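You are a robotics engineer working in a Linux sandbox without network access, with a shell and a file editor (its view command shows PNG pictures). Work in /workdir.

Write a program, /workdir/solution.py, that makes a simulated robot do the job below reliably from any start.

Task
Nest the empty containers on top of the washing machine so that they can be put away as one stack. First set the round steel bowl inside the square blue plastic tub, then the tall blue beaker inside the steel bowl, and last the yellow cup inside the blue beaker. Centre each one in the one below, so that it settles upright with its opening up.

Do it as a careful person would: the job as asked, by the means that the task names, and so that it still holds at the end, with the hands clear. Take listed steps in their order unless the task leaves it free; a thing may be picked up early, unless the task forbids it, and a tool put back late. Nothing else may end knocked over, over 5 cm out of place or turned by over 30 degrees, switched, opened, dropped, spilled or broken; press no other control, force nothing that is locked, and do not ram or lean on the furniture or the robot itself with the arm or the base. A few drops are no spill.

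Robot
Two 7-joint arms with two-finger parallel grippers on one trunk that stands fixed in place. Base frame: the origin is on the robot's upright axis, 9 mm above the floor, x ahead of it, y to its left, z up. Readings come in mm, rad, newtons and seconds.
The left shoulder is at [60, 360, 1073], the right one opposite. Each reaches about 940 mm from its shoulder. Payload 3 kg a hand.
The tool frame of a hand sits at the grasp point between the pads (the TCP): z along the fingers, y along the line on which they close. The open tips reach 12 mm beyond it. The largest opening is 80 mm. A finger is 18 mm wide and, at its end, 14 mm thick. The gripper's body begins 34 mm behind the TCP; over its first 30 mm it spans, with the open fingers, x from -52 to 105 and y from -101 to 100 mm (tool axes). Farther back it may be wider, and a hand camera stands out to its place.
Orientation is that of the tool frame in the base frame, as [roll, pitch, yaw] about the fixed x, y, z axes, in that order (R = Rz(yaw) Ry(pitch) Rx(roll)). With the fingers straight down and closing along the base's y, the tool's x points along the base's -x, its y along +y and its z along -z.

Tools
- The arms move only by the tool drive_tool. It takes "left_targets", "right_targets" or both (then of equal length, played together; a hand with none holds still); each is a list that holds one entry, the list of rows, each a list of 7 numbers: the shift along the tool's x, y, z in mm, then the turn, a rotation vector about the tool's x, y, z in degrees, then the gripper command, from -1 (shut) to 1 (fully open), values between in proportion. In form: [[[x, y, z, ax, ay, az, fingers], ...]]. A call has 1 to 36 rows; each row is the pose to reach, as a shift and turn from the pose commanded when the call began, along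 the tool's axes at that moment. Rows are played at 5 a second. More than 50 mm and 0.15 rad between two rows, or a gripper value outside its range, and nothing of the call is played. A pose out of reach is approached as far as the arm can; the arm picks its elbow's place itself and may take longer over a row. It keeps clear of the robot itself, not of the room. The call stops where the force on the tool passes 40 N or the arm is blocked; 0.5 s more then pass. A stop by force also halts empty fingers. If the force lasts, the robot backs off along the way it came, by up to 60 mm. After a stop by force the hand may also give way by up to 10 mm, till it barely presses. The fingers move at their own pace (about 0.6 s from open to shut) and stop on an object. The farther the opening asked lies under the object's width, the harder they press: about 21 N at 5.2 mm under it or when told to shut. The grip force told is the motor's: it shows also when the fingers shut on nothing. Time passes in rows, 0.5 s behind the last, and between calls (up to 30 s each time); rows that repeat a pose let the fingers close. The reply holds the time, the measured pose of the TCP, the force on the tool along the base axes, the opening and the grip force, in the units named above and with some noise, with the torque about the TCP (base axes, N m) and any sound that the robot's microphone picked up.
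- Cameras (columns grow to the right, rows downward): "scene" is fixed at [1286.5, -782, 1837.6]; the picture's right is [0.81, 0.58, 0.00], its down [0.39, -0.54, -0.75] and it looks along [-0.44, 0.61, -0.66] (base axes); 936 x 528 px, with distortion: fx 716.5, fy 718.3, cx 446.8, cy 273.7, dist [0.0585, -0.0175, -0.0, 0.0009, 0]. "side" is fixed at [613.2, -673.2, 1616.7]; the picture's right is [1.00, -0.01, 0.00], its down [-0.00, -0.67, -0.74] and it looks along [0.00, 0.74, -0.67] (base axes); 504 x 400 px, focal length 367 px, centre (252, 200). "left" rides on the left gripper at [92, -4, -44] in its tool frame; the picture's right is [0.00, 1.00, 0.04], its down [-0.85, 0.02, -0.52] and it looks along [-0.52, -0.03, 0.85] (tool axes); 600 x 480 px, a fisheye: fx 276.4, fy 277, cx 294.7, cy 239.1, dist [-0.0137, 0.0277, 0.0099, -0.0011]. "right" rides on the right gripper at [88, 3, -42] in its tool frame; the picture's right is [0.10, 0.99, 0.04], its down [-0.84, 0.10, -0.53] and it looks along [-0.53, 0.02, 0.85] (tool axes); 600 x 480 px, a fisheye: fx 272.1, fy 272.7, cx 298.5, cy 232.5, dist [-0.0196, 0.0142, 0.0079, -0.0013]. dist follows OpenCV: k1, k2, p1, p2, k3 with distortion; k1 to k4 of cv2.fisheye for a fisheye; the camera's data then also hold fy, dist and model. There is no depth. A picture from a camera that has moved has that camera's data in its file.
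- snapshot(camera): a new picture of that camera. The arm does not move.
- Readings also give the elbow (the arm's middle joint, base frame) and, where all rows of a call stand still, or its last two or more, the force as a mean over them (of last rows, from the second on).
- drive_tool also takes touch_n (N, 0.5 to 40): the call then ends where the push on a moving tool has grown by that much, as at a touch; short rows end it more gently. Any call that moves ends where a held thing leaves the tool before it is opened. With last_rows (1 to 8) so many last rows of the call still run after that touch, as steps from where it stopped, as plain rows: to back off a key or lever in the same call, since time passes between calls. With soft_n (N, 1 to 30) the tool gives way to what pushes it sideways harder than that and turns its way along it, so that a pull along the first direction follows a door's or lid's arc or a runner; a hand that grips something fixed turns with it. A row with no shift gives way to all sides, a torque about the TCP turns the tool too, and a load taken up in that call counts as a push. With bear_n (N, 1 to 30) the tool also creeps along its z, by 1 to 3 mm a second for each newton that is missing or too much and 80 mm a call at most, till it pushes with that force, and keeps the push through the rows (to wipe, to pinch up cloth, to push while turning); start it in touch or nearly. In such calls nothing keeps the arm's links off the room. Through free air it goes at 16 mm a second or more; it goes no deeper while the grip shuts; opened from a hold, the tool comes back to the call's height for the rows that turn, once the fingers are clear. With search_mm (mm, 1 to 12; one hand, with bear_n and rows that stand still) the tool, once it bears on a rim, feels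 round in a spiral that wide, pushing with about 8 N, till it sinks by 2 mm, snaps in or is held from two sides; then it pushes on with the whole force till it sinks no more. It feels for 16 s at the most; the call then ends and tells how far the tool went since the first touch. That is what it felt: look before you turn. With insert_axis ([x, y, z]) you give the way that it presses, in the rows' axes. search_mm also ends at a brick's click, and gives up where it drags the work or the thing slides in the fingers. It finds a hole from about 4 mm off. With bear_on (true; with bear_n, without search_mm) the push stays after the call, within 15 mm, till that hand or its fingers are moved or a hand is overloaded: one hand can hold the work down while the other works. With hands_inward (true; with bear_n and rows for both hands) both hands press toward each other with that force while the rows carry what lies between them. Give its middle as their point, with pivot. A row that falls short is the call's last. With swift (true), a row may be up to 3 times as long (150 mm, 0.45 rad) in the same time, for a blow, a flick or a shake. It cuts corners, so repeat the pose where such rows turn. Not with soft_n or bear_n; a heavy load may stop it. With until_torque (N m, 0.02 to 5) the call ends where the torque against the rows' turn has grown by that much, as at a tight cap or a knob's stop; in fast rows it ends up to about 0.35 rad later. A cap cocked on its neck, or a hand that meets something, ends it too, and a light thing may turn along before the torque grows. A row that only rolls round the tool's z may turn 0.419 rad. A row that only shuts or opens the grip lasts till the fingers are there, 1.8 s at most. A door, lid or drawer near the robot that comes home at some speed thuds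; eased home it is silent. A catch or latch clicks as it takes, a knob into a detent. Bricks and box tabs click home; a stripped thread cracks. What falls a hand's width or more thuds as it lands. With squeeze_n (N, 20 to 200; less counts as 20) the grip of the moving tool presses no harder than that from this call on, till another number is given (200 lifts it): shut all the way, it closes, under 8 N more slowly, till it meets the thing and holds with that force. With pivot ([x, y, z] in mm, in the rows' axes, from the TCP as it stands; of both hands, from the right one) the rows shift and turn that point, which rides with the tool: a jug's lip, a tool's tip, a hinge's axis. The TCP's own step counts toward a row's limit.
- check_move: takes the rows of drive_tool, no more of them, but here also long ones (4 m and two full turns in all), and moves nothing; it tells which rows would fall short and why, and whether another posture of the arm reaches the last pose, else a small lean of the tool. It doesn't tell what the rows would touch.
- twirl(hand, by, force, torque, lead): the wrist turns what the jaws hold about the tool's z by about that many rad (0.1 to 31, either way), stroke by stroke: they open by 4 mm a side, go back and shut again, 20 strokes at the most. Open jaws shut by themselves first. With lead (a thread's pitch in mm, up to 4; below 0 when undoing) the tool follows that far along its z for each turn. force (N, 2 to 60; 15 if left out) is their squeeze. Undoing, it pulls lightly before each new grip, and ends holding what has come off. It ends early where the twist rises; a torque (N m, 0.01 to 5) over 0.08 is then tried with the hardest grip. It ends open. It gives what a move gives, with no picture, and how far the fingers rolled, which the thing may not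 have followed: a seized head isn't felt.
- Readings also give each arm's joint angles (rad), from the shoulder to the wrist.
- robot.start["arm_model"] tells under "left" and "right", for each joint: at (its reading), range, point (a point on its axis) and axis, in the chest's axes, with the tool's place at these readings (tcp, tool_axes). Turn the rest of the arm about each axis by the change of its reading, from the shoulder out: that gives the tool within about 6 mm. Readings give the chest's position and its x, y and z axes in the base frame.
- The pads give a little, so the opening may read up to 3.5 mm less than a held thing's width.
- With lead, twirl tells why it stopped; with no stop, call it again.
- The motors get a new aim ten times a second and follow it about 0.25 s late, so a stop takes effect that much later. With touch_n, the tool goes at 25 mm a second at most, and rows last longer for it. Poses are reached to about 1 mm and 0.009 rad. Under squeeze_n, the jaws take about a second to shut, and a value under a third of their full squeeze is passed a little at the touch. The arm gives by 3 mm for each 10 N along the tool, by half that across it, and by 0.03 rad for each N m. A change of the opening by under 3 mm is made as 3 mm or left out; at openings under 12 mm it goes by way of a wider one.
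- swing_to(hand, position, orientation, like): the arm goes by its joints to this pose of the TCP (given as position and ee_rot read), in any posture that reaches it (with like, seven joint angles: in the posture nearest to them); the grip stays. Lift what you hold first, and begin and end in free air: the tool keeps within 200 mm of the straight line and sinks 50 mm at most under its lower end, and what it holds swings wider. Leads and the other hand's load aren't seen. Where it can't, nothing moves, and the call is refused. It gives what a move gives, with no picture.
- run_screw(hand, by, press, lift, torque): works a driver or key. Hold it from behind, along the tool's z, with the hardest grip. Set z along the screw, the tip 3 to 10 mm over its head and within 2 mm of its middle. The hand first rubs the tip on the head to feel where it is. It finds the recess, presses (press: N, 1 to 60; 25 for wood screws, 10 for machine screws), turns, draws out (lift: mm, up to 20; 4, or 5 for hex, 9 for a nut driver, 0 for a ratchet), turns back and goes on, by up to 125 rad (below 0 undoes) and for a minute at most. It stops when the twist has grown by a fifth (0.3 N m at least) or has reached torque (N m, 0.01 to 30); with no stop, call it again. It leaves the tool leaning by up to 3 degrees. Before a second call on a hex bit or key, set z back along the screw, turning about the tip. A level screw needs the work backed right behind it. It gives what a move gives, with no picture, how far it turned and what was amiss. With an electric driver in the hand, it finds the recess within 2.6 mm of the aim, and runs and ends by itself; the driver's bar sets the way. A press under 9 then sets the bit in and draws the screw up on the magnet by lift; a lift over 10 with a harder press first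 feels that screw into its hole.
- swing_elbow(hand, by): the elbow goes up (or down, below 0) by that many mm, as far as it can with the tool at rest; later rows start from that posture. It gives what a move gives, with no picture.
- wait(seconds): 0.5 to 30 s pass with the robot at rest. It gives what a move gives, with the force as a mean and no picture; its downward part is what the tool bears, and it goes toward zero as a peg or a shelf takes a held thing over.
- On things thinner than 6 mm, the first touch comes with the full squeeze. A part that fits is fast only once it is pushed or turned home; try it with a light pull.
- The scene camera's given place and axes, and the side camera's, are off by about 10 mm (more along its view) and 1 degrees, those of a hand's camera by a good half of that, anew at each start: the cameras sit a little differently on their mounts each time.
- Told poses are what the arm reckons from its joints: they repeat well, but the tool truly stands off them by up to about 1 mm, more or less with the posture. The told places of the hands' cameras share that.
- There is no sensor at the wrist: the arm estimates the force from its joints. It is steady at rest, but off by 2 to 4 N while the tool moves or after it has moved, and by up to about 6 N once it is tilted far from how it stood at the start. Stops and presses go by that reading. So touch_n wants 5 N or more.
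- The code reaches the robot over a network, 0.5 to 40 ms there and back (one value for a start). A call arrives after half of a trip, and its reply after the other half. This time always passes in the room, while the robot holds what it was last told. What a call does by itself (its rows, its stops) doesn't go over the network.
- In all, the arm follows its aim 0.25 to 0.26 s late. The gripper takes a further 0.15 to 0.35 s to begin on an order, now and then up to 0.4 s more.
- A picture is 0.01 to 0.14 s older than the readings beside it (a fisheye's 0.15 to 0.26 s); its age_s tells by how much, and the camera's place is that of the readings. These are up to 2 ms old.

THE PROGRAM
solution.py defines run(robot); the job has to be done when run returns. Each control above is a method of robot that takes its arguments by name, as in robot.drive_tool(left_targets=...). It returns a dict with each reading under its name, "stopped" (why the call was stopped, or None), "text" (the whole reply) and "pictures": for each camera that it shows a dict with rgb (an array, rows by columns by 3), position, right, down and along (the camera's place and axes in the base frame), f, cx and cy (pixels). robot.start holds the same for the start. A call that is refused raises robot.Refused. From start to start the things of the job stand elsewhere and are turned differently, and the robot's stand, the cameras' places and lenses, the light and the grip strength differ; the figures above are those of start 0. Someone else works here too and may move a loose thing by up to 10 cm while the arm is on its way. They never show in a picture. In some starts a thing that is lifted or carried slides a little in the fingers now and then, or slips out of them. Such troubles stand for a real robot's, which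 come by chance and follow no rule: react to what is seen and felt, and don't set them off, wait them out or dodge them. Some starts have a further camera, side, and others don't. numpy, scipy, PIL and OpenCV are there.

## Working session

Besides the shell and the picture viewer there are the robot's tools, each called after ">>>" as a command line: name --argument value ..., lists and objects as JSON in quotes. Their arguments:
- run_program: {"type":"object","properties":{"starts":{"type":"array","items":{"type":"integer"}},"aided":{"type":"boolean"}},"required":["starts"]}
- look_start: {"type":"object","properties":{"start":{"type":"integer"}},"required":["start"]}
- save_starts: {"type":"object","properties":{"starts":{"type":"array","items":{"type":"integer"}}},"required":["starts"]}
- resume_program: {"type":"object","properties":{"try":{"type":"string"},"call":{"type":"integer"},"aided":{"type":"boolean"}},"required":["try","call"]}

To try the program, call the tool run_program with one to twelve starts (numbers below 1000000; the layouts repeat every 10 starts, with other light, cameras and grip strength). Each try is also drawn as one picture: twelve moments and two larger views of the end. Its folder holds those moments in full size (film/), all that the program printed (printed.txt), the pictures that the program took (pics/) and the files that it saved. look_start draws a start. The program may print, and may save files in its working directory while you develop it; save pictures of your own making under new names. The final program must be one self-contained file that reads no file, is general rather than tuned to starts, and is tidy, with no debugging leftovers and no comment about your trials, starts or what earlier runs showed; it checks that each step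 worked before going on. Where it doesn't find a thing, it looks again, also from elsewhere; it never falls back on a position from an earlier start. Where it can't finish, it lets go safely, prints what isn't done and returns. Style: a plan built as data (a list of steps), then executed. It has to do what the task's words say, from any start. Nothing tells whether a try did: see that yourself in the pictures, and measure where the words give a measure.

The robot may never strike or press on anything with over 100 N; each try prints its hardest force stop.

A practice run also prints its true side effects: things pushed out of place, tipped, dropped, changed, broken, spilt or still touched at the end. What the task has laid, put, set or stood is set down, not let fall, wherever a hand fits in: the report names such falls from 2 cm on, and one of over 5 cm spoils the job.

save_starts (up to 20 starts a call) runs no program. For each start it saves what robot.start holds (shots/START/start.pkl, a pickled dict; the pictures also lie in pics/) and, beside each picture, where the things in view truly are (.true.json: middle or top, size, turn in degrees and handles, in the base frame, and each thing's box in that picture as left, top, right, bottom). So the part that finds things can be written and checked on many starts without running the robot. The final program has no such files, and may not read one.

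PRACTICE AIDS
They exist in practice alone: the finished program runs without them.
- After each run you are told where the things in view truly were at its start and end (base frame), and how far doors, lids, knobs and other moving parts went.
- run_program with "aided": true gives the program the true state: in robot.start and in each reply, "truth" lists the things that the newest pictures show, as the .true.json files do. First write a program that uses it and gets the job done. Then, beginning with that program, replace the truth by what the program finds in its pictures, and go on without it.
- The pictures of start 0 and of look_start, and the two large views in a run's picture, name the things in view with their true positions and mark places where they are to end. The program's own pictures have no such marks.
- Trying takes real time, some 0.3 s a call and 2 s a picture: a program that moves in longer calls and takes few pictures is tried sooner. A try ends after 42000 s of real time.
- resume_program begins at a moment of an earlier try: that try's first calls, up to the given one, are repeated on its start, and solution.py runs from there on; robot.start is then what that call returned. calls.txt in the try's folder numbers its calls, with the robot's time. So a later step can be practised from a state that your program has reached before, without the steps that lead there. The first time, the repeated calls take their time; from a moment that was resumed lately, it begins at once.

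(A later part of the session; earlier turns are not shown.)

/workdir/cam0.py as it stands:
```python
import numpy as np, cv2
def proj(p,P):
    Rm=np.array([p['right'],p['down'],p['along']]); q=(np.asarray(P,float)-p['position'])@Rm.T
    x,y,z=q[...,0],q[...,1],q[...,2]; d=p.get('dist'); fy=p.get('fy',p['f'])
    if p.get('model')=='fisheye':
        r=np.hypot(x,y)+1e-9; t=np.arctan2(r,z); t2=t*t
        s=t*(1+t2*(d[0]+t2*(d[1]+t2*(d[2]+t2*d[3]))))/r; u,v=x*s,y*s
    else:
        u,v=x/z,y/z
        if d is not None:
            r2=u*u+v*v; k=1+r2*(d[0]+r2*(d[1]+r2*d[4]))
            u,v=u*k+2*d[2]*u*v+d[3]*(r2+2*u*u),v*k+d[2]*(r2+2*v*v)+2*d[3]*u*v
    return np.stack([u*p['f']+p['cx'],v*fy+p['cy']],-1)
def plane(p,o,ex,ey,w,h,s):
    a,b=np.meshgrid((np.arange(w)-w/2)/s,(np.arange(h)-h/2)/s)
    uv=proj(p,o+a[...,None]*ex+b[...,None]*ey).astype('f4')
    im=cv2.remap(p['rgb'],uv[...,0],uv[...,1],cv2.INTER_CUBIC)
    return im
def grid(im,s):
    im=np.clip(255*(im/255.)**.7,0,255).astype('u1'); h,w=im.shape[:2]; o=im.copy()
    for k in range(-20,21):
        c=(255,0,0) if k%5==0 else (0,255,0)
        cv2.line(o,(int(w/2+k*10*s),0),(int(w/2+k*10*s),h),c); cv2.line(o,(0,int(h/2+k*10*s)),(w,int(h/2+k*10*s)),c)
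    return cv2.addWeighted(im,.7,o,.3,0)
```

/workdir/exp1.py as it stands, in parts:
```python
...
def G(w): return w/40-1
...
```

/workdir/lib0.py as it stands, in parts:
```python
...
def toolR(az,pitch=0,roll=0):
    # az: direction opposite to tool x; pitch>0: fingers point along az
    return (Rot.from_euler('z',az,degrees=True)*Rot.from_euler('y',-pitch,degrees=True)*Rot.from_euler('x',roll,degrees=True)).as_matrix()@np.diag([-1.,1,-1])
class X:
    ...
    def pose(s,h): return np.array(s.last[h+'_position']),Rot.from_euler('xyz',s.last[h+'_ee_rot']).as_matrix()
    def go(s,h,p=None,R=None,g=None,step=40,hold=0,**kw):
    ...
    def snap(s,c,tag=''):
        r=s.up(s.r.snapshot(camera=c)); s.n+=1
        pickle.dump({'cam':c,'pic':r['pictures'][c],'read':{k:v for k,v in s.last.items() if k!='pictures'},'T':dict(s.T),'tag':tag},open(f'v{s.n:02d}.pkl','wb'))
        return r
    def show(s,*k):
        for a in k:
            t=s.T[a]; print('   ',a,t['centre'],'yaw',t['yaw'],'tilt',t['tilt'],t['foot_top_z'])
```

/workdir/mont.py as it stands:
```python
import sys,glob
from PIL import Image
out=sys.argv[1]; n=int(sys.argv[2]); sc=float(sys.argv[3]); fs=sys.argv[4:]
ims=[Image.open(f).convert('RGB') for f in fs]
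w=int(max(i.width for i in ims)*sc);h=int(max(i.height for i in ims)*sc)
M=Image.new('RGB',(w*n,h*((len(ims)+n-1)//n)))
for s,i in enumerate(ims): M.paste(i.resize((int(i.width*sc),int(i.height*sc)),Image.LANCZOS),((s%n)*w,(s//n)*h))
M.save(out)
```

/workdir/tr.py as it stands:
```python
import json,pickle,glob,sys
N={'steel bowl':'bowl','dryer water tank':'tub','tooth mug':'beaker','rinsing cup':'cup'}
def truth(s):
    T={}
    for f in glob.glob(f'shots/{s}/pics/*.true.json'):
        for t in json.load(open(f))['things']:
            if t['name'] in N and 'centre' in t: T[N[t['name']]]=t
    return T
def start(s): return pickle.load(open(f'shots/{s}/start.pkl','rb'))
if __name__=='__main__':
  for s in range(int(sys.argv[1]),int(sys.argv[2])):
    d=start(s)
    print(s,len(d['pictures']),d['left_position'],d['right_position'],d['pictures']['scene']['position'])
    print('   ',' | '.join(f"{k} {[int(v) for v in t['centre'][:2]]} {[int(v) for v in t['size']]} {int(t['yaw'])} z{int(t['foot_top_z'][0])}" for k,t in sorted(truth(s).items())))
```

>>> run_program --starts '[6]' --aided true

```text
start 6: the program ran to its end; ended at 62 s after 48 calls; force stops 0; side effects: none; picture: runs/003_start6/film.png
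truly, at the start (base frame, mm): steel bowl middle [836.0, -156.0, 878.0], turned -165.0 degrees; dryer cup top [747.0, 110.0, 854.0], turned -121.0 degrees; tooth mug middle [717.0, 295.0, 897.0], turned -148.0 degrees; soda bowl top [836.0, -156.0, 854.0], turned -165.0 degrees; rinsing cup middle [591.0, 22.0, 887.0], turned -132.0 degrees; tooth mug top [717.0, 295.0, 855.0], turned -148.0 degrees; washing machine programme dial middle [564.0, -85.0, 762.0], turned to -0.0 degrees (shut 0.0, open 240.0); washing machine start button middle [741.0, -269.0, 748.0], slid to -0.0 (shut 0.0, open 3.0); washing machine plug middle [973.0, 430.0, 1060.0], turned -47.0 degrees; dryer water tank middle [747.0, 110.0, 885.0], turned -121.0 degrees
truly, at the end (base frame, mm): 
truly, parts that move: washing machine programme dial turns from 0 (shut) to 240 (open) degrees: -0 at the start, -0 to -0 on the way, -0 at the end; washing machine start button slides from 0 (shut) to 3 (open) mm: -0 at the start, -0 to -0 on the way, -0 at the end
.2 37.0 F [-3.0, -0.9, 0.2] None []
left t 33.6 at [746.7 109.3 936.4] err [-0.3 -0.7  5.4] [-0.03 -0.17 -0.  ] w 64.2 37.0 F [-2.8, -0.3, 0.3] stopped in row 9 (left hand): the force on the tool changed by as much as was asked; the commanded pose now lies on the row's line, as far along as the tool got []
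    beaker [717.0, 295.0, 897.0] yaw -148.0 tilt 0 [850.0, 945.0]
    bowl [747.0, 110.0, 882.0] yaw -169.0 tilt 0 [854.0, 910.0]
left t 34.9 at [746.8 109.3 936.4] err [0.1 0.  0. ] [-0.06  0.46  0.  ] w 80.0 0.1 F [-1.7, -1.0, 0.5] None []
left t 36.0 at [ 746.3  109.6 1016.3] err [-0.5  0.3 -0.1] [ 0.03 -0.11 -0.  ] w 80.0 0.0 F [-2.7, -1.5, -0.7] None []
    beaker [717.0, 295.0, 897.0] yaw -148.0 tilt 0 [850.0, 945.0]
    bowl [747.0, 110.0, 882.0] yaw -169.0 tilt 0 [854.0, 910.0]
left t 37.6 at [ 590.9   22.7 1026.5] err [-0.1  0.7 -0.5] [ 0.03 -0.   -0.23] w 0.0 26.0 F [-3.1, 0.4, -0.2] None []
left t 39.9 at [591.7  21.4 917.5] err [ 0.7 -0.6  0.5] [0.09 0.11 0.4 ] w 0.0 26.2 F [-3.5, -1.0, 0.6] None []
left t 45.8 at [591.4  21.4 918.6] err [-0.3  0.   1.1] [-0.06  0.   -0.  ] w 17.7 0.0 F [-2.8, -0.5, 1.9] None []
    cup [591.0, 22.0, 887.0] yaw -132.0 tilt 0 [850.0, 925.0]
left t 47.7 at [ 590.6   22.1 1040.5] err [-0.4  0.1 -1.5] [ 0.09  0.11 -0.12] w 17.9 0.1 F [-2.5, -1.0, 0.1] None []
    cup [591.0, 22.0, 887.0] yaw -132.0 tilt 0 [850.0, 925.0]
left t 51.1 at [ 716.8  295.7 1034.3] err [-0.2  0.7  0.3] [ 0.09  0.11 -0.12] w 21.2 0.1 F [-2.9, 0.8, -0.6] None []
    beaker [717.0, 295.0, 897.0] yaw -148.0 tilt 0 [850.0, 945.0]
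    cup [591.0, 22.0, 887.0] yaw -132.0 tilt 0 [850.0, 925.0]
left t 57.4 at [717.7 294.7 922.1] err [ 0.7 -0.3  0.1] [-0.32 -0.52 -0.06] w 23.3 0.0 F [-2.7, -0.8, -0.3] None []
    beaker [717.0, 295.0, 897.0] yaw -148.0 tilt 0 [850.0, 945.0]
    cup [591.0, 22.0, 887.0] yaw -132.0 tilt 0 [850.0, 925.0]
[-2.6, -0.9, -0.4]
left t 60.6 at [717.9 294.6 922.2] err [ 0.2 -0.1  0.1] [0. 0. 0.] w 0.0 25.5 F [-2.6, -0.8, 0.1] None []
    beaker [717.0, 295.0, 897.0] yaw -148.0 tilt 0 [850.0, 945.0]
    cup [591.0, 22.0, 887.0] yaw -132.0 tilt 0 [850.0, 925.0]
left t 61.7 at [ 718.   294.9 1022.5] err [0.1 0.3 0.3] [ 0.38 -0.   -0.11] w 0.0 25.9 F [-3.2, -0.4, -1.4] None []
    beaker [717.0, 295.0, 897.0] yaw -148.0 tilt 0 [850.0, 945.0]
    cup [591.0, 22.0, 887.0] yaw -132.0 tilt 0 [850.0, 925.0]
    bowl [747.0, 110.0, 882.0] yaw -169.0 tilt 0 [854.0, 910.0]
    tub [747.0, 110.0, 885.0] yaw -121.0 tilt 0 [850.0, 920.0]
```

```bash
cd /workdir; d=$(ls -d runs/* | tail -1); cat $d/printed.txt | cut -c1-200;  python3 mont.py pics/a.png 5 0.66 $(ls $d/pics/*.png | grep -v 000_ | head -20)
```

```text
[ 0.26624524  0.0713402  -0.9612617 ]
right t 3.6 at [ 779.3 -170.2  969.5] err [0.3 1.1 0.5] [ 0.02  0.27 -0.5 ] w 35.8 0.1 F [-2.5, -1.3, -0.3] None []
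right t 5.3 at [ 778.7 -171.1  898.7] err [-0.3  0.2 -0.3] [ 0.08 -0.31  0.39] w 35.8 0.1 F [-2.6, -1.4, 0.2] None []
right t 6.6 at [ 778.9 -171.3  899.1] err [ 0.2 -0.2  0.4] [0.4 0.  0. ] w 5.5 36.6 F [-1.6, -0.9, 1.0] None []
    bowl [836.0, -156.0, 878.0] yaw -165.0 tilt 0 [850.0, 906.0]
right t 8.1 at [ 779.7 -171.1  987.9] err [ 0.7  0.2 -1.1] [-0.61 -0.05  0.25] w 5.5 37.1 F [-0.9, -0.5, -0.8] None []
    bowl [836.0, -156.0, 878.0] yaw -165.0 tilt 0 [850.0, 906.0]
right t 11.2 at [687.5  99.  988.7] err [-1.4 -0.8 -0.3] [ 0.19 -0.01 -0.43] w 5.5 37.1 F [-2.1, -1.2, 0.0] None []
    bowl [836.0, -156.0, 878.0] yaw -165.0 tilt 0 [850.0, 906.0]
    tub [747.0, 110.0, 885.0] yaw -121.0 tilt 0 [850.0, 920.0]
right t 12.9 at [689.3 100.2 912.8] err [ 0.4  0.4 -0.2] [0.08 0.17 0.17] w 5.5 36.7 F [-2.4, -0.4, -0.5] None []
right t 15.0 at [689.   99.9 903.8] err [0.1 0.1 6.8] [0.42 0.25 0.03] w 5.5 37.1 F [-0.8, -1.4, 1.0] stopped in row 8 (right hand): the force on the tool changed by as much as was asked; the commande
    bowl [836.0, -156.0, 878.0] yaw -165.0 tilt 0 [850.0, 906.0]
    tub [747.0, 110.0, 885.0] yaw -121.0 tilt 0 [850.0, 920.0]
right t 16.3 at [689.1  99.8 903.8] err [ 0.1 -0.1  0. ] [-0.4  -0.39  0.11] w 18.5 0.0 F [-1.2, -1.0, 1.1] None []
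    bowl [836.0, -156.0, 878.0] yaw -165.0 tilt 0 [850.0, 906.0]
    tub [747.0, 110.0, 885.0] yaw -121.0 tilt 0 [850.0, 920.0]
right t 17.2 at [667.9  95.6 980.1] err [ 0.5 -0.4 -0.6] [-0.1  -0.   -0.01] w 18.5 0.0 F [-1.0, -2.4, 0.1] None []
    bowl [836.0, -156.0, 878.0] yaw -165.0 tilt 0 [850.0, 906.0]
    tub [747.0, 110.0, 885.0] yaw -121.0 tilt 0 [850.0, 920.0]
right t 20.6 at [ 519.7 -280.4 1151.7] err [-0.3 -0.4  1.7] [-0.21  0.11  0.26] w 18.5 0.2 F [-1.4, -0.8, 0.3] None []
left t 22.5 at [717.3 294.4 999.7] err [ 0.3 -0.6  0.7] [-0.03  0.29  0.23] w 80.0 0.0 F [-2.8, 1.0, 1.3] None []
left t 24.2 at [716.9 295.5 928.2] err [-0.1  0.5 -0.8] [ 0.09 -0.23 -0.4 ] w 80.0 0.2 F [-3.1, 0.4, 0.3] None []
left t 26.0 at [716.9 295.5 928.3] err [0.  0.  0.1] [0. 0. 0.] w 64.2 36.6 F [-3.5, 0.4, 0.0] None []
    beaker [717.0, 295.0, 897.0] yaw -148.0 tilt 0 [850.0, 945.0]
left t 27.5 at [ 716.5  295.2 1019. ] err [-0.5  0.2  0. ] [-0.03  0.11  0.11] w 64.2 36.6 F [-3.1, 0.5, -1.4] None []
    beaker [717.0, 295.0, 897.0] yaw -148.0 tilt 0 [850.0, 945.0]
left t 29.7 at [ 748.1  110.5 1018.8] err [ 1.1  0.5 -0.2] [-0.03 -0.17 -0.  ] w 64.2 37.1 F [-2.0, 0.0, -1.4] None []
    beaker [717.0, 295.0, 897.0] yaw -148.0 tilt 0 [850.0, 945.0]
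    bowl [747.0, 110.0, 882.0] yaw -169.0 tilt 0 [854.0, 910.0]
left t 31.2 at [746.6 109.4 947.8] err [-0.4 -0.6  0.8] [-0.03 -0.17 -0.  ] w 64.2 37.0 F [-3.0, -0.9, 0.2] None []
left t 33.6 at [746.7 109.3 936.4] err [-0.3 -0.7  5.4] [-0.03 -0.17 -0.  ] w 64.2 37.0 F [-2.8, -0.3, 0.3] stopped in row 9 (left hand): the force on the tool changed by as much as was asked; the com
    beaker [717.0, 295.0, 897.0] yaw -148.0 tilt 0 [850.0, 945.0]
    bowl [747.0, 110.0, 882.0] yaw -169.0 tilt 0 [854.0, 910.0]
left t 34.9 at [746.8 109.3 936.4] err [0.1 0.  0. ] [-0.06  0.46  0.  ] w 80.0 0.1 F [-1.7, -1.0, 0.5] None []
left t 36.0 at [ 746.3  109.6 1016.3] err [-0.5  0.3 -0.1] [ 0.03 -0.11 -0.  ] w 80.0 0.0 F [-2.7, -1.5, -0.7] None []
    beaker [717.0, 295.0, 897.0] yaw -148.0 tilt 0 [850.0, 945.0]
    bowl [747.0, 110.0, 882.0] yaw -169.0 tilt 0 [854.0, 910.0]
left t 37.6 at [ 590.9   22.7 1026.5] err [-0.1  0.7 -0.5] [ 0.03 -0.   -0.23] w 0.0 26.0 F [-3.1, 0.4, -0.2] None []
left t 39.9 at [591.7  21.4 917.5] err [ 0.7 -0.6  0.5] [0.09 0.11 0.4 ] w 0.0 26.2 F [-3.5, -1.0, 0.6] None []
left t 45.8 at [591.4  21.4 918.6] err [-0.3  0.   1.1] [-0.06  0.   -0.  ] w 17.7 0.0 F [-2.8, -0.5, 1.9] None []
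    cup [591.0, 22.0, 887.0] yaw -132.0 tilt 0 [850.0, 925.0]
left t 47.7 at [ 590.6   22.1 1040.5] err [-0.4  0.1 -1.5] [ 0.09  0.11 -0.12] w 17.9 0.1 F [-2.5, -1.0, 0.1] None []
    cup [591.0, 22.0, 887.0] yaw -132.0 tilt 0 [850.0, 925.0]
left t 51.1 at [ 716.8  295.7 1034.3] err [-0.2  0.7  0.3] [ 0.09  0.11 -0.12] w 21.2 0.1 F [-2.9, 0.8, -0.6] None []
    beaker [717.0, 295.0, 897.0] yaw -148.0 tilt 0 [850.0, 945.0]
    cup [591.0, 22.0, 887.0] yaw -132.0 tilt 0 [850.0, 925.0]
left t 57.4 at [717.7 294.7 922.1] err [ 0.7 -0.3  0.1] [-0.32 -0.52 -0.06] w 23.3 0.0 F [-2.7, -0.8, -0.3] None []
    beaker [717.0, 295.0, 897.0] yaw -148.0 tilt 0 [850.0, 945.0]
    cup [591.0, 22.0, 887.0] yaw -132.0 tilt 0 [850.0, 925.0]
[-2.6, -0.9, -0.4]
left t 60.6 at [717.9 294.6 922.2] err [ 0.2 -0.1  0.1] [0. 0. 0.] w 0.0 25.5 F [-2.6, -0.8, 0.1] None []
    beaker [717.0, 295.0, 897.0] yaw -148.0 tilt 0 [850.0, 945.0]
    cup [591.0, 22.0, 887.0] yaw -132.0 tilt 0 [850.0, 925.0]
left t 61.7 at [ 718.   294.9 1022.5] err [0.1 0.3 0.3] [ 0.38 -0.   -0.11] w 0.0 25.9 F [-3.2, -0.4, -1.4] None []
    beaker [717.0, 295.0, 897.0] yaw -148.0 tilt 0 [850.0, 945.0]
    cup [591.0, 22.0, 887.0] yaw -132.0 tilt 0 [850.0, 925.0]
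    bowl [747.0, 110.0, 882.0] yaw -169.0 tilt 0 [854.0, 910.0]
    tub [747.0, 110.0, 885.0] yaw -121.0 tilt 0 [850.0, 920.0]
```

View /workdir/pics/a.png

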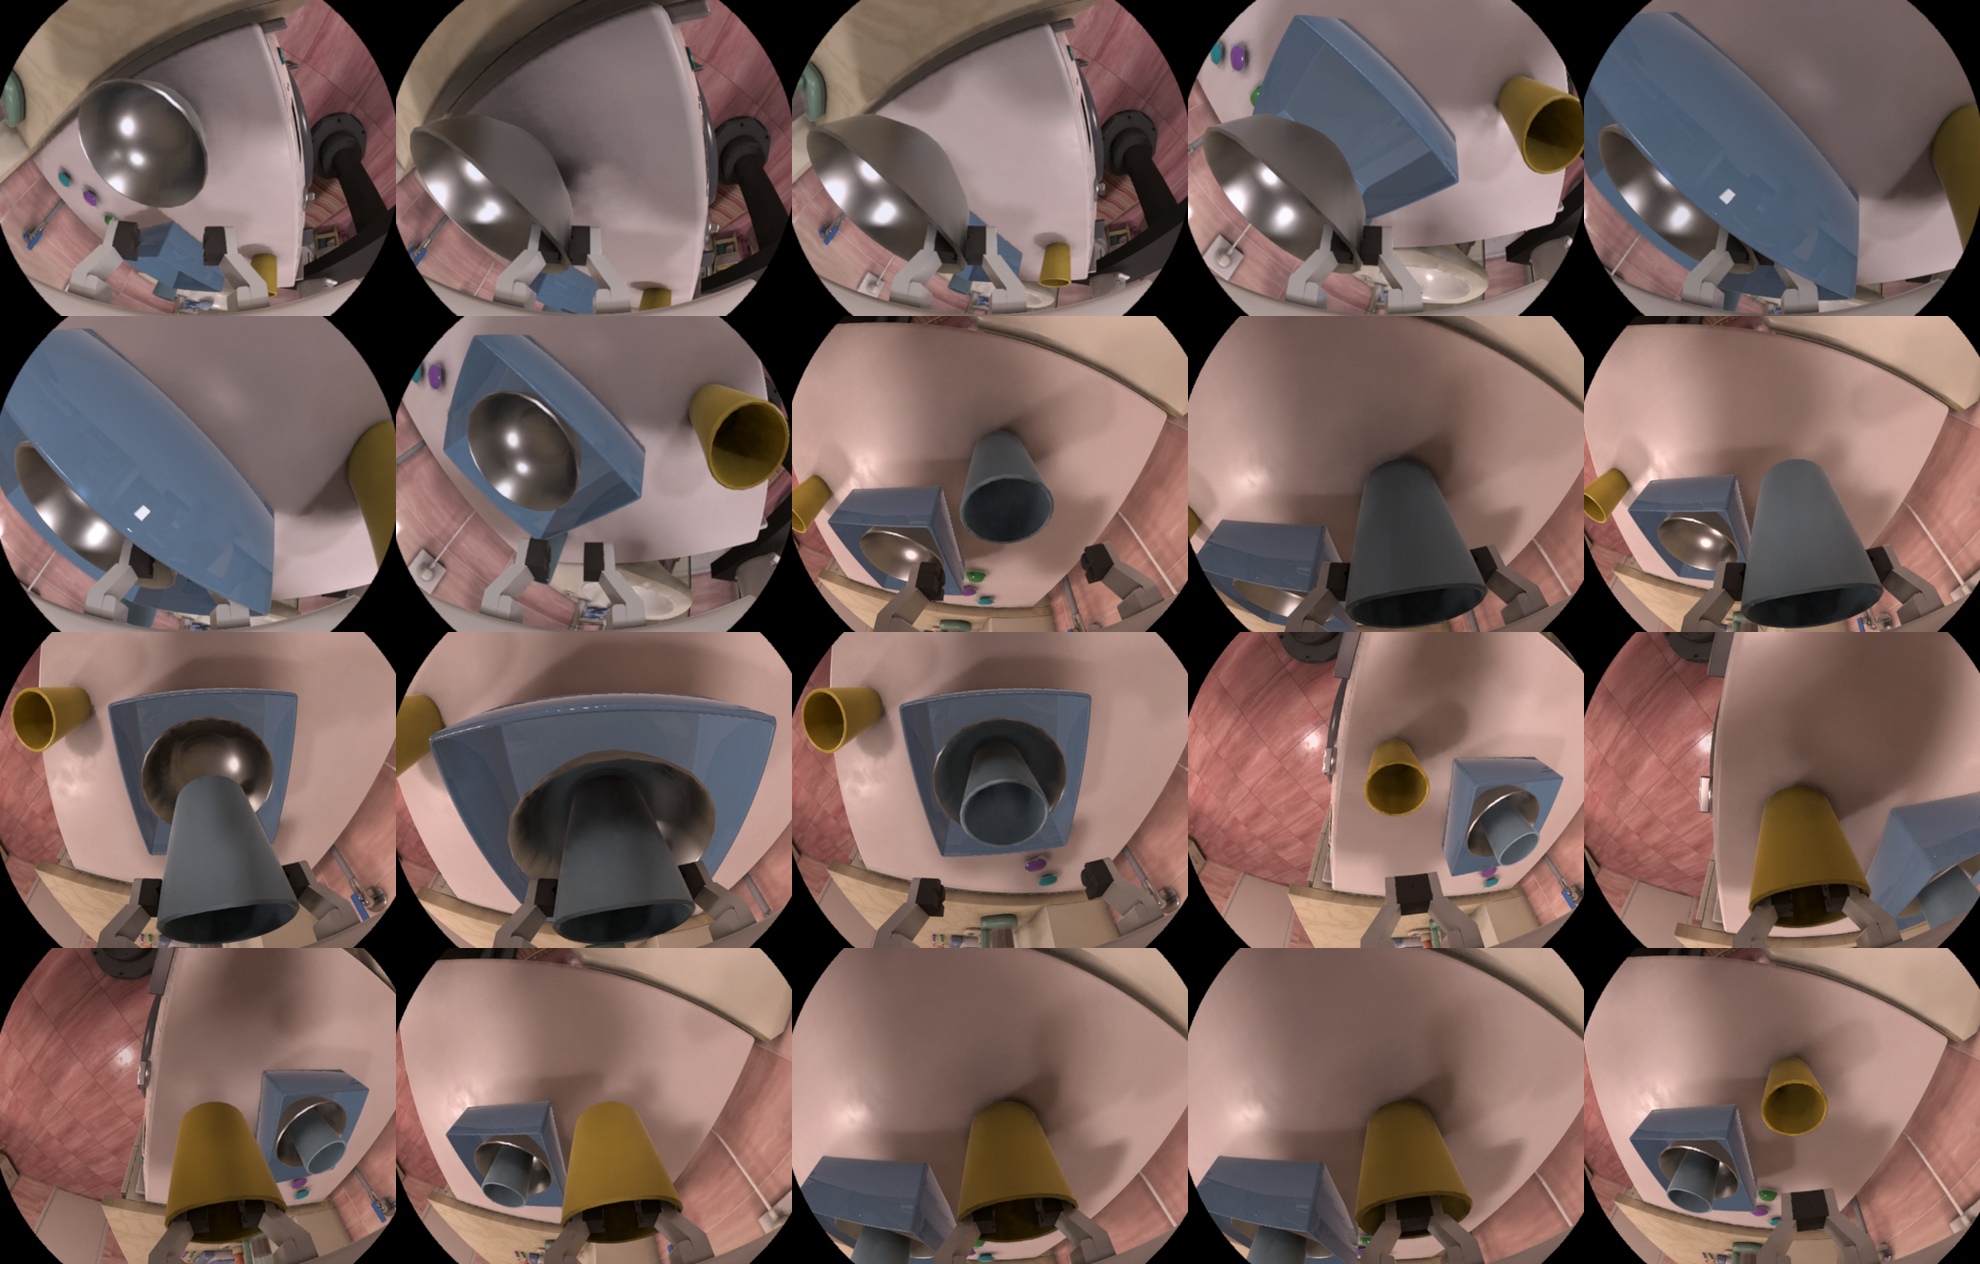

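```bash
cd /workdir; sed -n 28,36p runs/003_start6/calls.txt | cut -c1-150
cat lib0.py exp1.py - > solution.py <<'E'
def run(robot):
    x=X(robot); h='left'; R=toolR(-30,0)
    p=np.array([591,22,925-3.])
    x.go(h,p+Z*110,R,-1)
    x.go(h,p,R,step=15,hold=1)
    x.go(h,g=G(34),hold=2); x.snap(h)
    x.go(h,p+Z*125,R,step=20); x.snap(h)
    q=np.array([747,110,953+75-3.])
    for az in (-30,-21,-12,-3,6):
        R=toolR(az)
        x.go(h,q+Z*15,R,step=25,hold=1); x.snap(h)
        x.go(h,q-Z*92,R,step=3,touch_n=6); x.snap(h)
        print('depth',q[2]-x.pose(h)[0][2],x.r.wait(seconds=1)['left_force'])
        if az<6: x.go(h,q+Z*15,R,step=10,hold=1)
    x.go(h,g=-1,hold=1); x.snap(h)
    x.go(h,x.pose(h)[0]+Z*100,R); x.snap(h)
    x.go(h,[450,350,1200],toolR(0)); x.snap('scene'); x.show('beaker','cup','bowl','tub')
E
```

```text
28 33.6 s drive_tool
29 33.6 s snapshot
30 34.9 s drive_tool
31 36.0 s drive_tool
32 36.0 s snapshot
33 37.6 s drive_tool
34 37.6 s snapshot
35 39.9 s drive_tool
36 45.8 s drive_tool
```

>>> resume_program --try "003_start6" --call 31 --aided true

```text
start 6: the program crashed; ended at 105 s after 41 calls; force stops 0; side effects: none; picture: runs/004_start6/film.png
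truly, at the start (base frame, mm): steel bowl middle [836.0, -156.0, 878.0], turned -165.0 degrees; dryer cup top [747.0, 110.0, 854.0], turned -121.0 degrees; tooth mug middle [717.0, 295.0, 897.0], turned -148.0 degrees; soda bowl top [836.0, -156.0, 854.0], turned -165.0 degrees; rinsing cup middle [591.0, 22.0, 887.0], turned -132.0 degrees; tooth mug top [717.0, 295.0, 855.0], turned -148.0 degrees; washing machine programme dial middle [564.0, -85.0, 762.0], turned to -0.0 degrees (shut 0.0, open 240.0); washing machine start button middle [741.0, -269.0, 748.0], slid to -0.0 (shut 0.0, open 3.0); washing machine plug middle [973.0, 430.0, 1060.0], turned -47.0 degrees; dryer water tank middle [747.0, 110.0, 885.0], turned -121.0 degrees
truly, at the end (base frame, mm): steel bowl middle [747.0, 110.0, 882.0], turned -169.0 degrees; dryer cup top [746.0, 110.0, 854.0], turned -121.0 degrees; tooth mug middle [747.0, 110.0, 905.0], turned -149.0 degrees; soda bowl top [747.0, 110.0, 858.0], turned -169.0 degrees; rinsing cup middle [747.0, 110.0, 940.0], turned -97.0 degrees; tooth mug top [747.0, 110.0, 863.0], turned -149.0 degrees; washing machine programme dial middle [564.0, -85.0, 762.0], turned to -0.0 degrees (shut 0.0, open 240.0)
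truly, parts that move: washing machine programme dial turns from 0 (shut) to 240 (open) degrees: -0 at the start, -0 to -0 on the way, -0 at the end; washing machine start button slides from 0 (shut) to 3 (open) mm: -0 at the start, -0 to -0 on the way, -0 at the end
 0.1 32. ] [-0.09 -0.    0.12] w 24.2 0.2 F [-2.8, 0.7, 0.5] stopped in row 27 (left hand): the force on the tool changed by as much as was asked; the commanded pose now lies on the row's line, as far along as the tool got []
depth 60.0 [-3.0, 0.8, 0.5]
left t 80.8 at [ 746.5  110.  1039.3] err [-0.5  0.  -0.7] [-0.09 -0.    0.18] w 24.2 0.1 F [-3.1, 0.2, -1.6] None []
left t 81.9 at [ 746.9  110.2 1040.1] err [-0.1  0.2  0.1] [-0.02  0.   -0.27] w 24.2 0.1 F [-1.8, -0.4, -0.2] None []
left t 88.0 at [747.3 109.9 965. ] err [ 0.3 -0.1 32. ] [-0.09  0.   -0.22] w 24.2 0.0 F [-2.5, -2.4, 2.4] stopped in row 28 (left hand): the force on the tool changed by as much as was asked; the commanded pose now lies on the row's line, as far along as the tool got []
depth 60.0 [-2.6, -2.4, 2.0]
left t 91.8 at [ 746.5  109.8 1039.7] err [-0.5 -0.2 -0.3] [0.32 0.12 0.18] w 24.3 0.0 F [-2.7, -1.0, 0.2] None []
left t 93.0 at [ 747.2  110.2 1039.8] err [ 0.2  0.2 -0.2] [-0.02 -0.11 -0.22] w 24.3 0.1 F [-4.4, -0.3, -1.8] None []
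left t 98.3 at [747.5 109.9 974.4] err [ 0.5 -0.1 41.4] [-0.03 -0.06 -0.11] w 24.3 0.0 F [-0.9, 0.1, 1.6] stopped in row 24 (left hand): the force on the tool changed by as much as was asked; the commanded pose now lies on the row's line, as far along as the tool got []
depth 50.60000000000002 [-1.1, 0.2, 1.6]
left t 101.6 at [747.5 109.8 974.4] err [ 0.  -0.1  0. ] [0. 0. 0.] w 0.0 26.6 F [-1.1, 0.2, 1.2] None []
left t 102.7 at [ 747.3  110.  1074.7] err [-0.2  0.2  0.3] [-0.03 -0.06 -0.11] w 0.0 27.0 F [-3.4, -1.5, 1.0] None []
left t 105.4 at [ 450.4  351.8 1200.1] err [0.4 1.8 0.1] [ 0.09 -0.29  0.44] w 0.0 26.7 F [-1.8, -0.4, -0.1] None []
    beaker [747.0, 110.0, 905.0] yaw -149.0 tilt 0 [858.0, 953.0]
    cup [747.0, 110.0, 940.0] yaw -97.0 tilt 0 [902.0, 977.0]
    bowl [747.0, 110.0, 882.0] yaw -169.0 tilt 0 [854.0, 910.0]
Traceback (most recent call last):
  File "solution.py", line 104, in run
    x.go(h,[450,350,1200],toolR(0)); x.snap('scene'); x.show('beaker','cup','bowl','tub')
                                                      ~~~~~~^^^^^^^^^^^^^^^^^^^^^^^^^^^^^
  File "solution.py", line 41, in show
    t=s.T[a]; print('   ',a,t['centre'],'yaw',t['yaw'],'tilt',t['tilt'],t['foot_top_z'])
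      ~~~^^^
KeyError: 'tub'
```

```bash
cd /workdir; d=$(ls -d runs/* | tail -1); head -20 $d/printed.txt | cut -c1-150;  python3 mont.py pics/a.png 5 0.6 $(ls $d/pics/*left.png | grep -v 000_ | tail -14)
```

```text
left t 37.5 at [ 590.4   23.1 1031.8] err [-0.6  1.1 -0.2] [ 0.32 -0.23 -0.17] w 0.0 26.6 F [-2.8, -0.3, -0.4] None []
left t 39.9 at [591.8  22.3 922.7] err [0.8 0.3 0.7] [-0.02  0.23  0.11] w 0.0 26.1 F [-3.6, -1.1, 0.0] None []
left t 45.8 at [591.8  22.3 922.7] err [0. 0. 0.] [0. 0. 0.] w 23.8 0.0 F [-3.6, -1.1, -0.3] None []
left t 47.7 at [ 590.5   21.4 1046.3] err [-0.5 -0.6 -0.7] [-0.02  0.23  0.11] w 23.9 0.0 F [-2.2, -1.4, -0.3] None []
left t 50.0 at [ 746.8  110.5 1040.2] err [-0.2  0.5  0.2] [-0.32 -0.12  0.17] w 24.1 0.1 F [-1.1, -2.1, -1.0] None []
left t 55.5 at [746.8 109.  974.7] err [-0.2 -1.  41.7] [-0.09 -0.11 -0.17] w 24.1 0.0 F [-0.9, -2.1, 1.8] stopped in row 25 (left hand): the force on
depth 50.299999999999955 [-1.1, -2.2, 1.6]
left t 59.2 at [ 747.1  110.5 1039.4] err [ 0.1  0.5 -0.6] [-0.02 -0.11 -0.17] w 24.2 0.1 F [-2.2, -1.2, -1.0] None []
left t 60.3 at [ 747.2  110.2 1040.3] err [0.2 0.2 0.3] [-0.03 -0.11  0.12] w 24.2 0.0 F [-3.6, -0.8, -1.2] None []
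left t 66.1 at [747.1 109.9 969.9] err [ 0.1 -0.1 36.9] [-0.09 -0.11  0.18] w 24.2 0.3 F [-1.8, -2.2, 0.5] stopped in row 26 (left hand): the force on
depth 55.10000000000002 [-2.1, -2.2, 0.3]
left t 69.9 at [ 746.8  110.3 1039.9] err [-0.2  0.3 -0.1] [0.38 0.23 0.23] w 24.2 0.1 F [-1.7, -1.6, -0.6] None []
left t 71.0 at [ 747.6  109.8 1040. ] err [ 0.6 -0.2  0. ] [-0.09  0.   -0.39] w 24.2 0.0 F [0.5, -0.8, 0.0] None []
left t 76.9 at [747.2 110.1 965. ] err [ 0.2  0.1 32. ] [-0.09 -0.    0.12] w 24.2 0.2 F [-2.8, 0.7, 0.5] stopped in row 27 (left hand): the force on 
depth 60.0 [-3.0, 0.8, 0.5]
left t 80.8 at [ 746.5  110.  1039.3] err [-0.5  0.  -0.7] [-0.09 -0.    0.18] w 24.2 0.1 F [-3.1, 0.2, -1.6] None []
left t 81.9 at [ 746.9  110.2 1040.1] err [-0.1  0.2  0.1] [-0.02  0.   -0.27] w 24.2 0.1 F [-1.8, -0.4, -0.2] None []
left t 88.0 at [747.3 109.9 965. ] err [ 0.3 -0.1 32. ] [-0.09  0.   -0.22] w 24.2 0.0 F [-2.5, -2.4, 2.4] stopped in row 28 (left hand): the force on
depth 60.0 [-2.6, -2.4, 2.0]
left t 91.8 at [ 746.5  109.8 1039.7] err [-0.5 -0.2 -0.3] [0.32 0.12 0.18] w 24.3 0.0 F [-2.7, -1.0, 0.2] None []
```

View /workdir/pics/a.png

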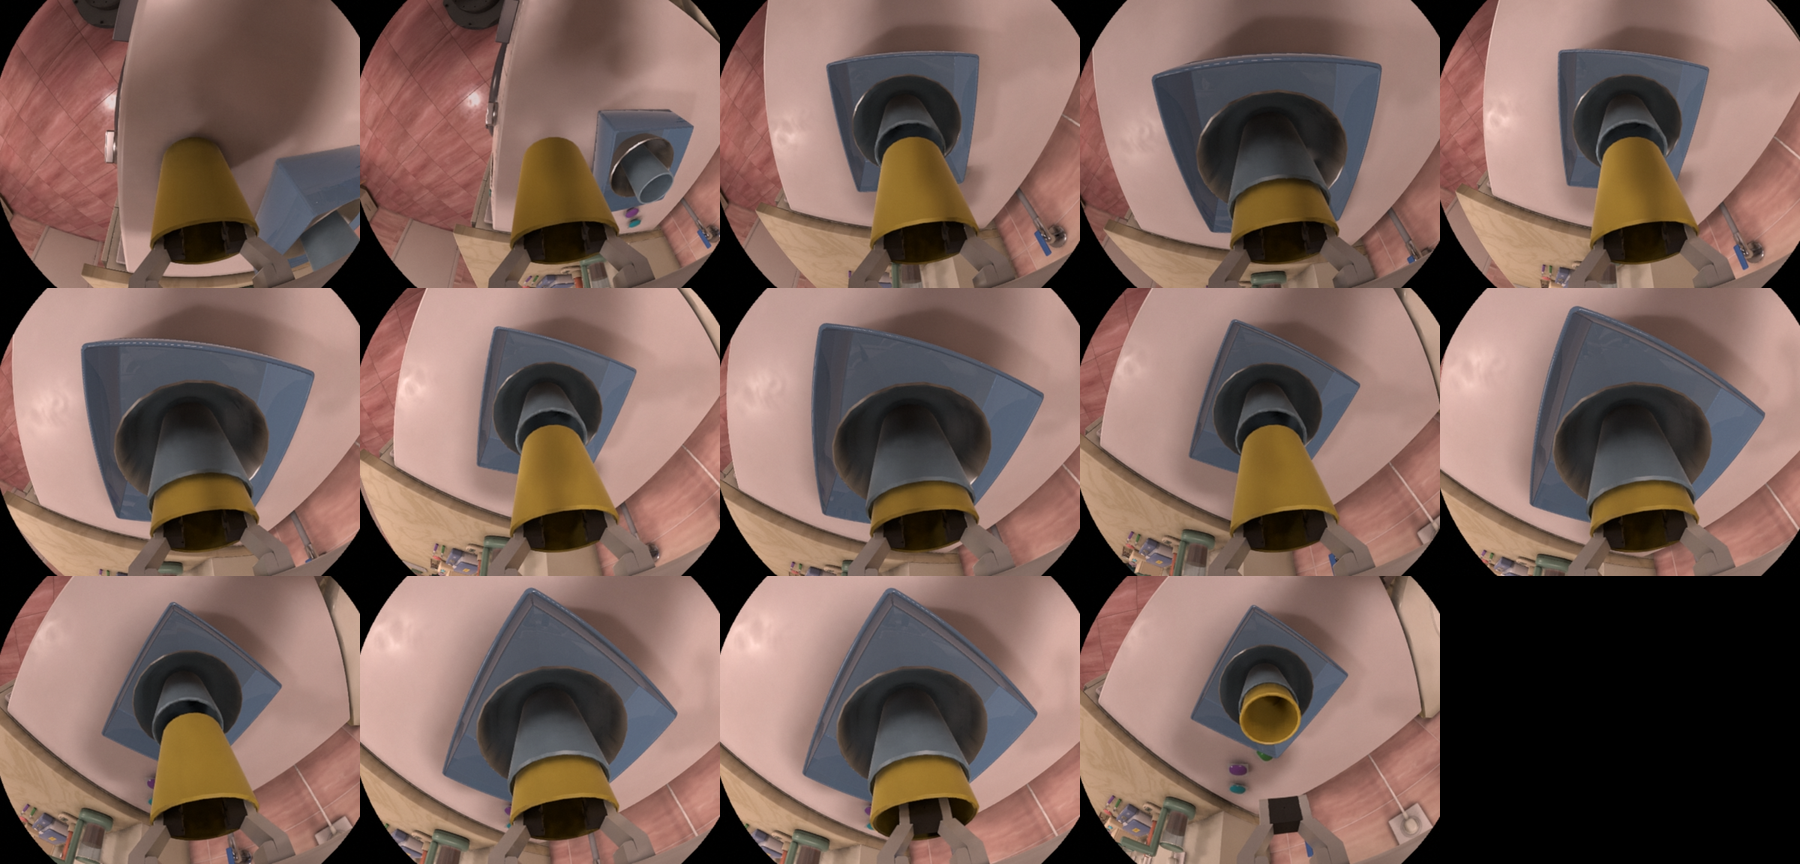

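>>> save_starts --starts '[20,21,22,23,24,25,26,27,28,29,30,31,32,33,34,35,36,37,38,39]'

```text
shots/20: start.pkl, pics/000_scene.true.json, pics/000_right.true.json, pics/000_left.true.json, pics/000_side.true.json
shots/21: start.pkl, pics/000_scene.true.json, pics/000_right.true.json, pics/000_left.true.json, pics/000_side.true.json
shots/22: start.pkl, pics/000_scene.true.json, pics/000_right.true.json, pics/000_left.true.json, pics/000_side.true.json
shots/23: start.pkl, pics/000_scene.true.json, pics/000_right.true.json, pics/000_left.true.json, pics/000_side.true.json
shots/24: start.pkl, pics/000_scene.true.json, pics/000_right.true.json, pics/000_left.true.json, pics/000_side.true.json
shots/25: start.pkl, pics/000_scene.true.json, pics/000_right.true.json, pics/000_left.true.json, pics/000_side.true.json
shots/26: start.pkl, pics/000_scene.true.json, pics/000_right.true.json, pics/000_left.true.json, pics/000_side.true.json
shots/27: start.pkl, pics/000_scene.true.json, pics/000_right.true.json, pics/000_left.true.json, pics/000_side.true.json
shots/28: start.pkl, pics/000_scene.true.json, pics/000_right.true.json, pics/000_left.true.json, pics/000_side.true.json
shots/29: start.pkl, pics/000_scene.true.json, pics/000_right.true.json, pics/000_left.true.json, pics/000_side.true.json
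shots/30: start.pkl, pics/000_scene.true.json, pics/000_right.true.json, pics/000_left.true.json, pics/000_side.true.json
shots/31: start.pkl, pics/000_scene.true.json, pics/000_right.true.json, pics/000_left.true.json, pics/000_side.true.json
shots/32: start.pkl, pics/000_scene.true.json, pics/000_right.true.json, pics/000_left.true.json, pics/000_side.true.json
shots/33: start.pkl, pics/000_scene.true.json, pics/000_right.true.json, pics/000_left.true.json, pics/000_side.true.json
shots/34: start.pkl, pics/000_scene.true.json, pics/000_right.true.json, pics/000_left.true.json, pics/000_side.true.json
shots/35: start.pkl, pics/000_scene.true.json, pics/000_right.true.json, pics/000_left.true.json, pics/000_side.true.json
shots/36: start.pkl, pics/000_scene.true.json, pics/000_right.true.json, pics/000_left.true.json, pics/000_side.true.json
shots/37: start.pkl, pics/000_scene.true.json, pics/000_right.true.json, pics/000_left.true.json, pics/000_side.true.json
shots/38: start.pkl, pics/000_scene.true.json, pics/000_right.true.json, pics/000_left.true.json, pics/000_side.true.json
shots/39: start.pkl, pics/000_scene.true.json, pics/000_right.true.json, pics/000_left.true.json, pics/000_side.true.json
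```

```bash
cd /workdir; cat > room.py <<'E'
from tr import *
from cam0 import *
from PIL import Image
import collections
A=collections.defaultdict(dict)
for s in range(40):
    for f in glob.glob(f'shots/{s}/pics/*.true.json'):
        for t in json.load(open(f))['things']:
            if 'centre' in t: A[s%10][t['name']]=t
seen={}
L=[]
for l in range(10):
    pl=A[l].get('washing machine plug')
    if not pl: print(l,'no plug'); continue
    a=np.radians(pl['yaw']); ex=np.array([np.cos(a),np.sin(a),0]); ey=np.array([-np.sin(a),np.cos(a),0]); z0=A[l]['steel bowl']['foot_top_z'][0]
    o=np.array([*pl['centre'][:2],z0]); M=np.array([ex,ey,[0,0,1]])
    f=lambda p:(M@(np.array(p)-o)).round().astype(int).tolist()
    print(l,pl['yaw'],'L',f([60,360,1073]),'R',f([60,-360,1073]),{N[k]:f(t['centre'])[:2] for k,t in A[l].items() if k in N})
    for k,t in A[l].items():
        if k not in N and k not in seen: seen[k]=(f(t['centre']),t.get('size'))
    L.append(plane(start(l)['pictures']['right' if l!=4 else 'left'],o+ex*180-ey*380,ex,-ey,480,480,.5))
for k,v in seen.items():
    if -400<v[0][0]<750: print(k,v)
L+=[L[0]*0]*(12-len(L))
Image.fromarray(np.vstack([np.hstack(L[i:i+4]) for i in (0,4,8)])).save('pics/a.png')
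E
python3 room.py; python3 tr.py 20 40 | grep -o "^[0-9]* [34]\|[a-z]* \[[-0-9, ]*\] \[[0-9, ]*\]" | sed 's/\[[-0-9, ]*\] //; s/^[0-9]* //' | sort | uniq -c
```

```text
0 no plug
1 no plug
2 -49.0 L [-665, -734, 228] R [-121, -1206, 228] {'bowl': [357, -502], 'beaker': [-98, -234], 'cup': [52, -568], 'tub': [60, -436]}
3 -44.0 L [-585, -687, 217] R [-85, -1205, 217] {'bowl': [320, -460], 'beaker': [-7, -174], 'cup': [-174, -410], 'tub': [76, -426]}
4 no plug
5 -50.0 L [-627, -745, 230] R [-75, -1208, 230] {'bowl': [224, -539], 'beaker': [-11, -445], 'cup': [-28, -585], 'tub': [58, -281]}
6 -47.0 L [-571, -715, 223] R [-45, -1207, 223] {'bowl': [335, -500], 'beaker': [-77, -279], 'cup': [38, -558], 'tub': [79, -384]}
7 -49.0 L [-575, -727, 222] R [-32, -1199, 222] {'bowl': [222, -449], 'beaker': [-121, -302], 'cup': [-109, -505], 'tub': [20, -375]}
8 no plug
9 -44.0 L [-581, -690, 213] R [-80, -1208, 213] {'bowl': [257, -554], 'beaker': [-88, -189], 'cup': [67, -572], 'tub': [-40, -401]}
washing machine programme dial ([102, -649, -88], None)
basin plug ([-360, -69, 10], [42.0, 42.0, 25.0])
washing machine plug ([0, 0, 210], [35.0, 35.0, 51.0])
sensor soap dispenser power button ([478, -371, 204], None)
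washing machine start button ([351, -647, -102], None)
laundry capsule ([153, -287, 10], [40.0, 34.0, 19.0])
     20 4
     20 beaker [66, 63, 95]
     20 bowl [128, 122, 56]
     20 cup [60, 57, 75]
     13 tub [150, 170, 70]
```

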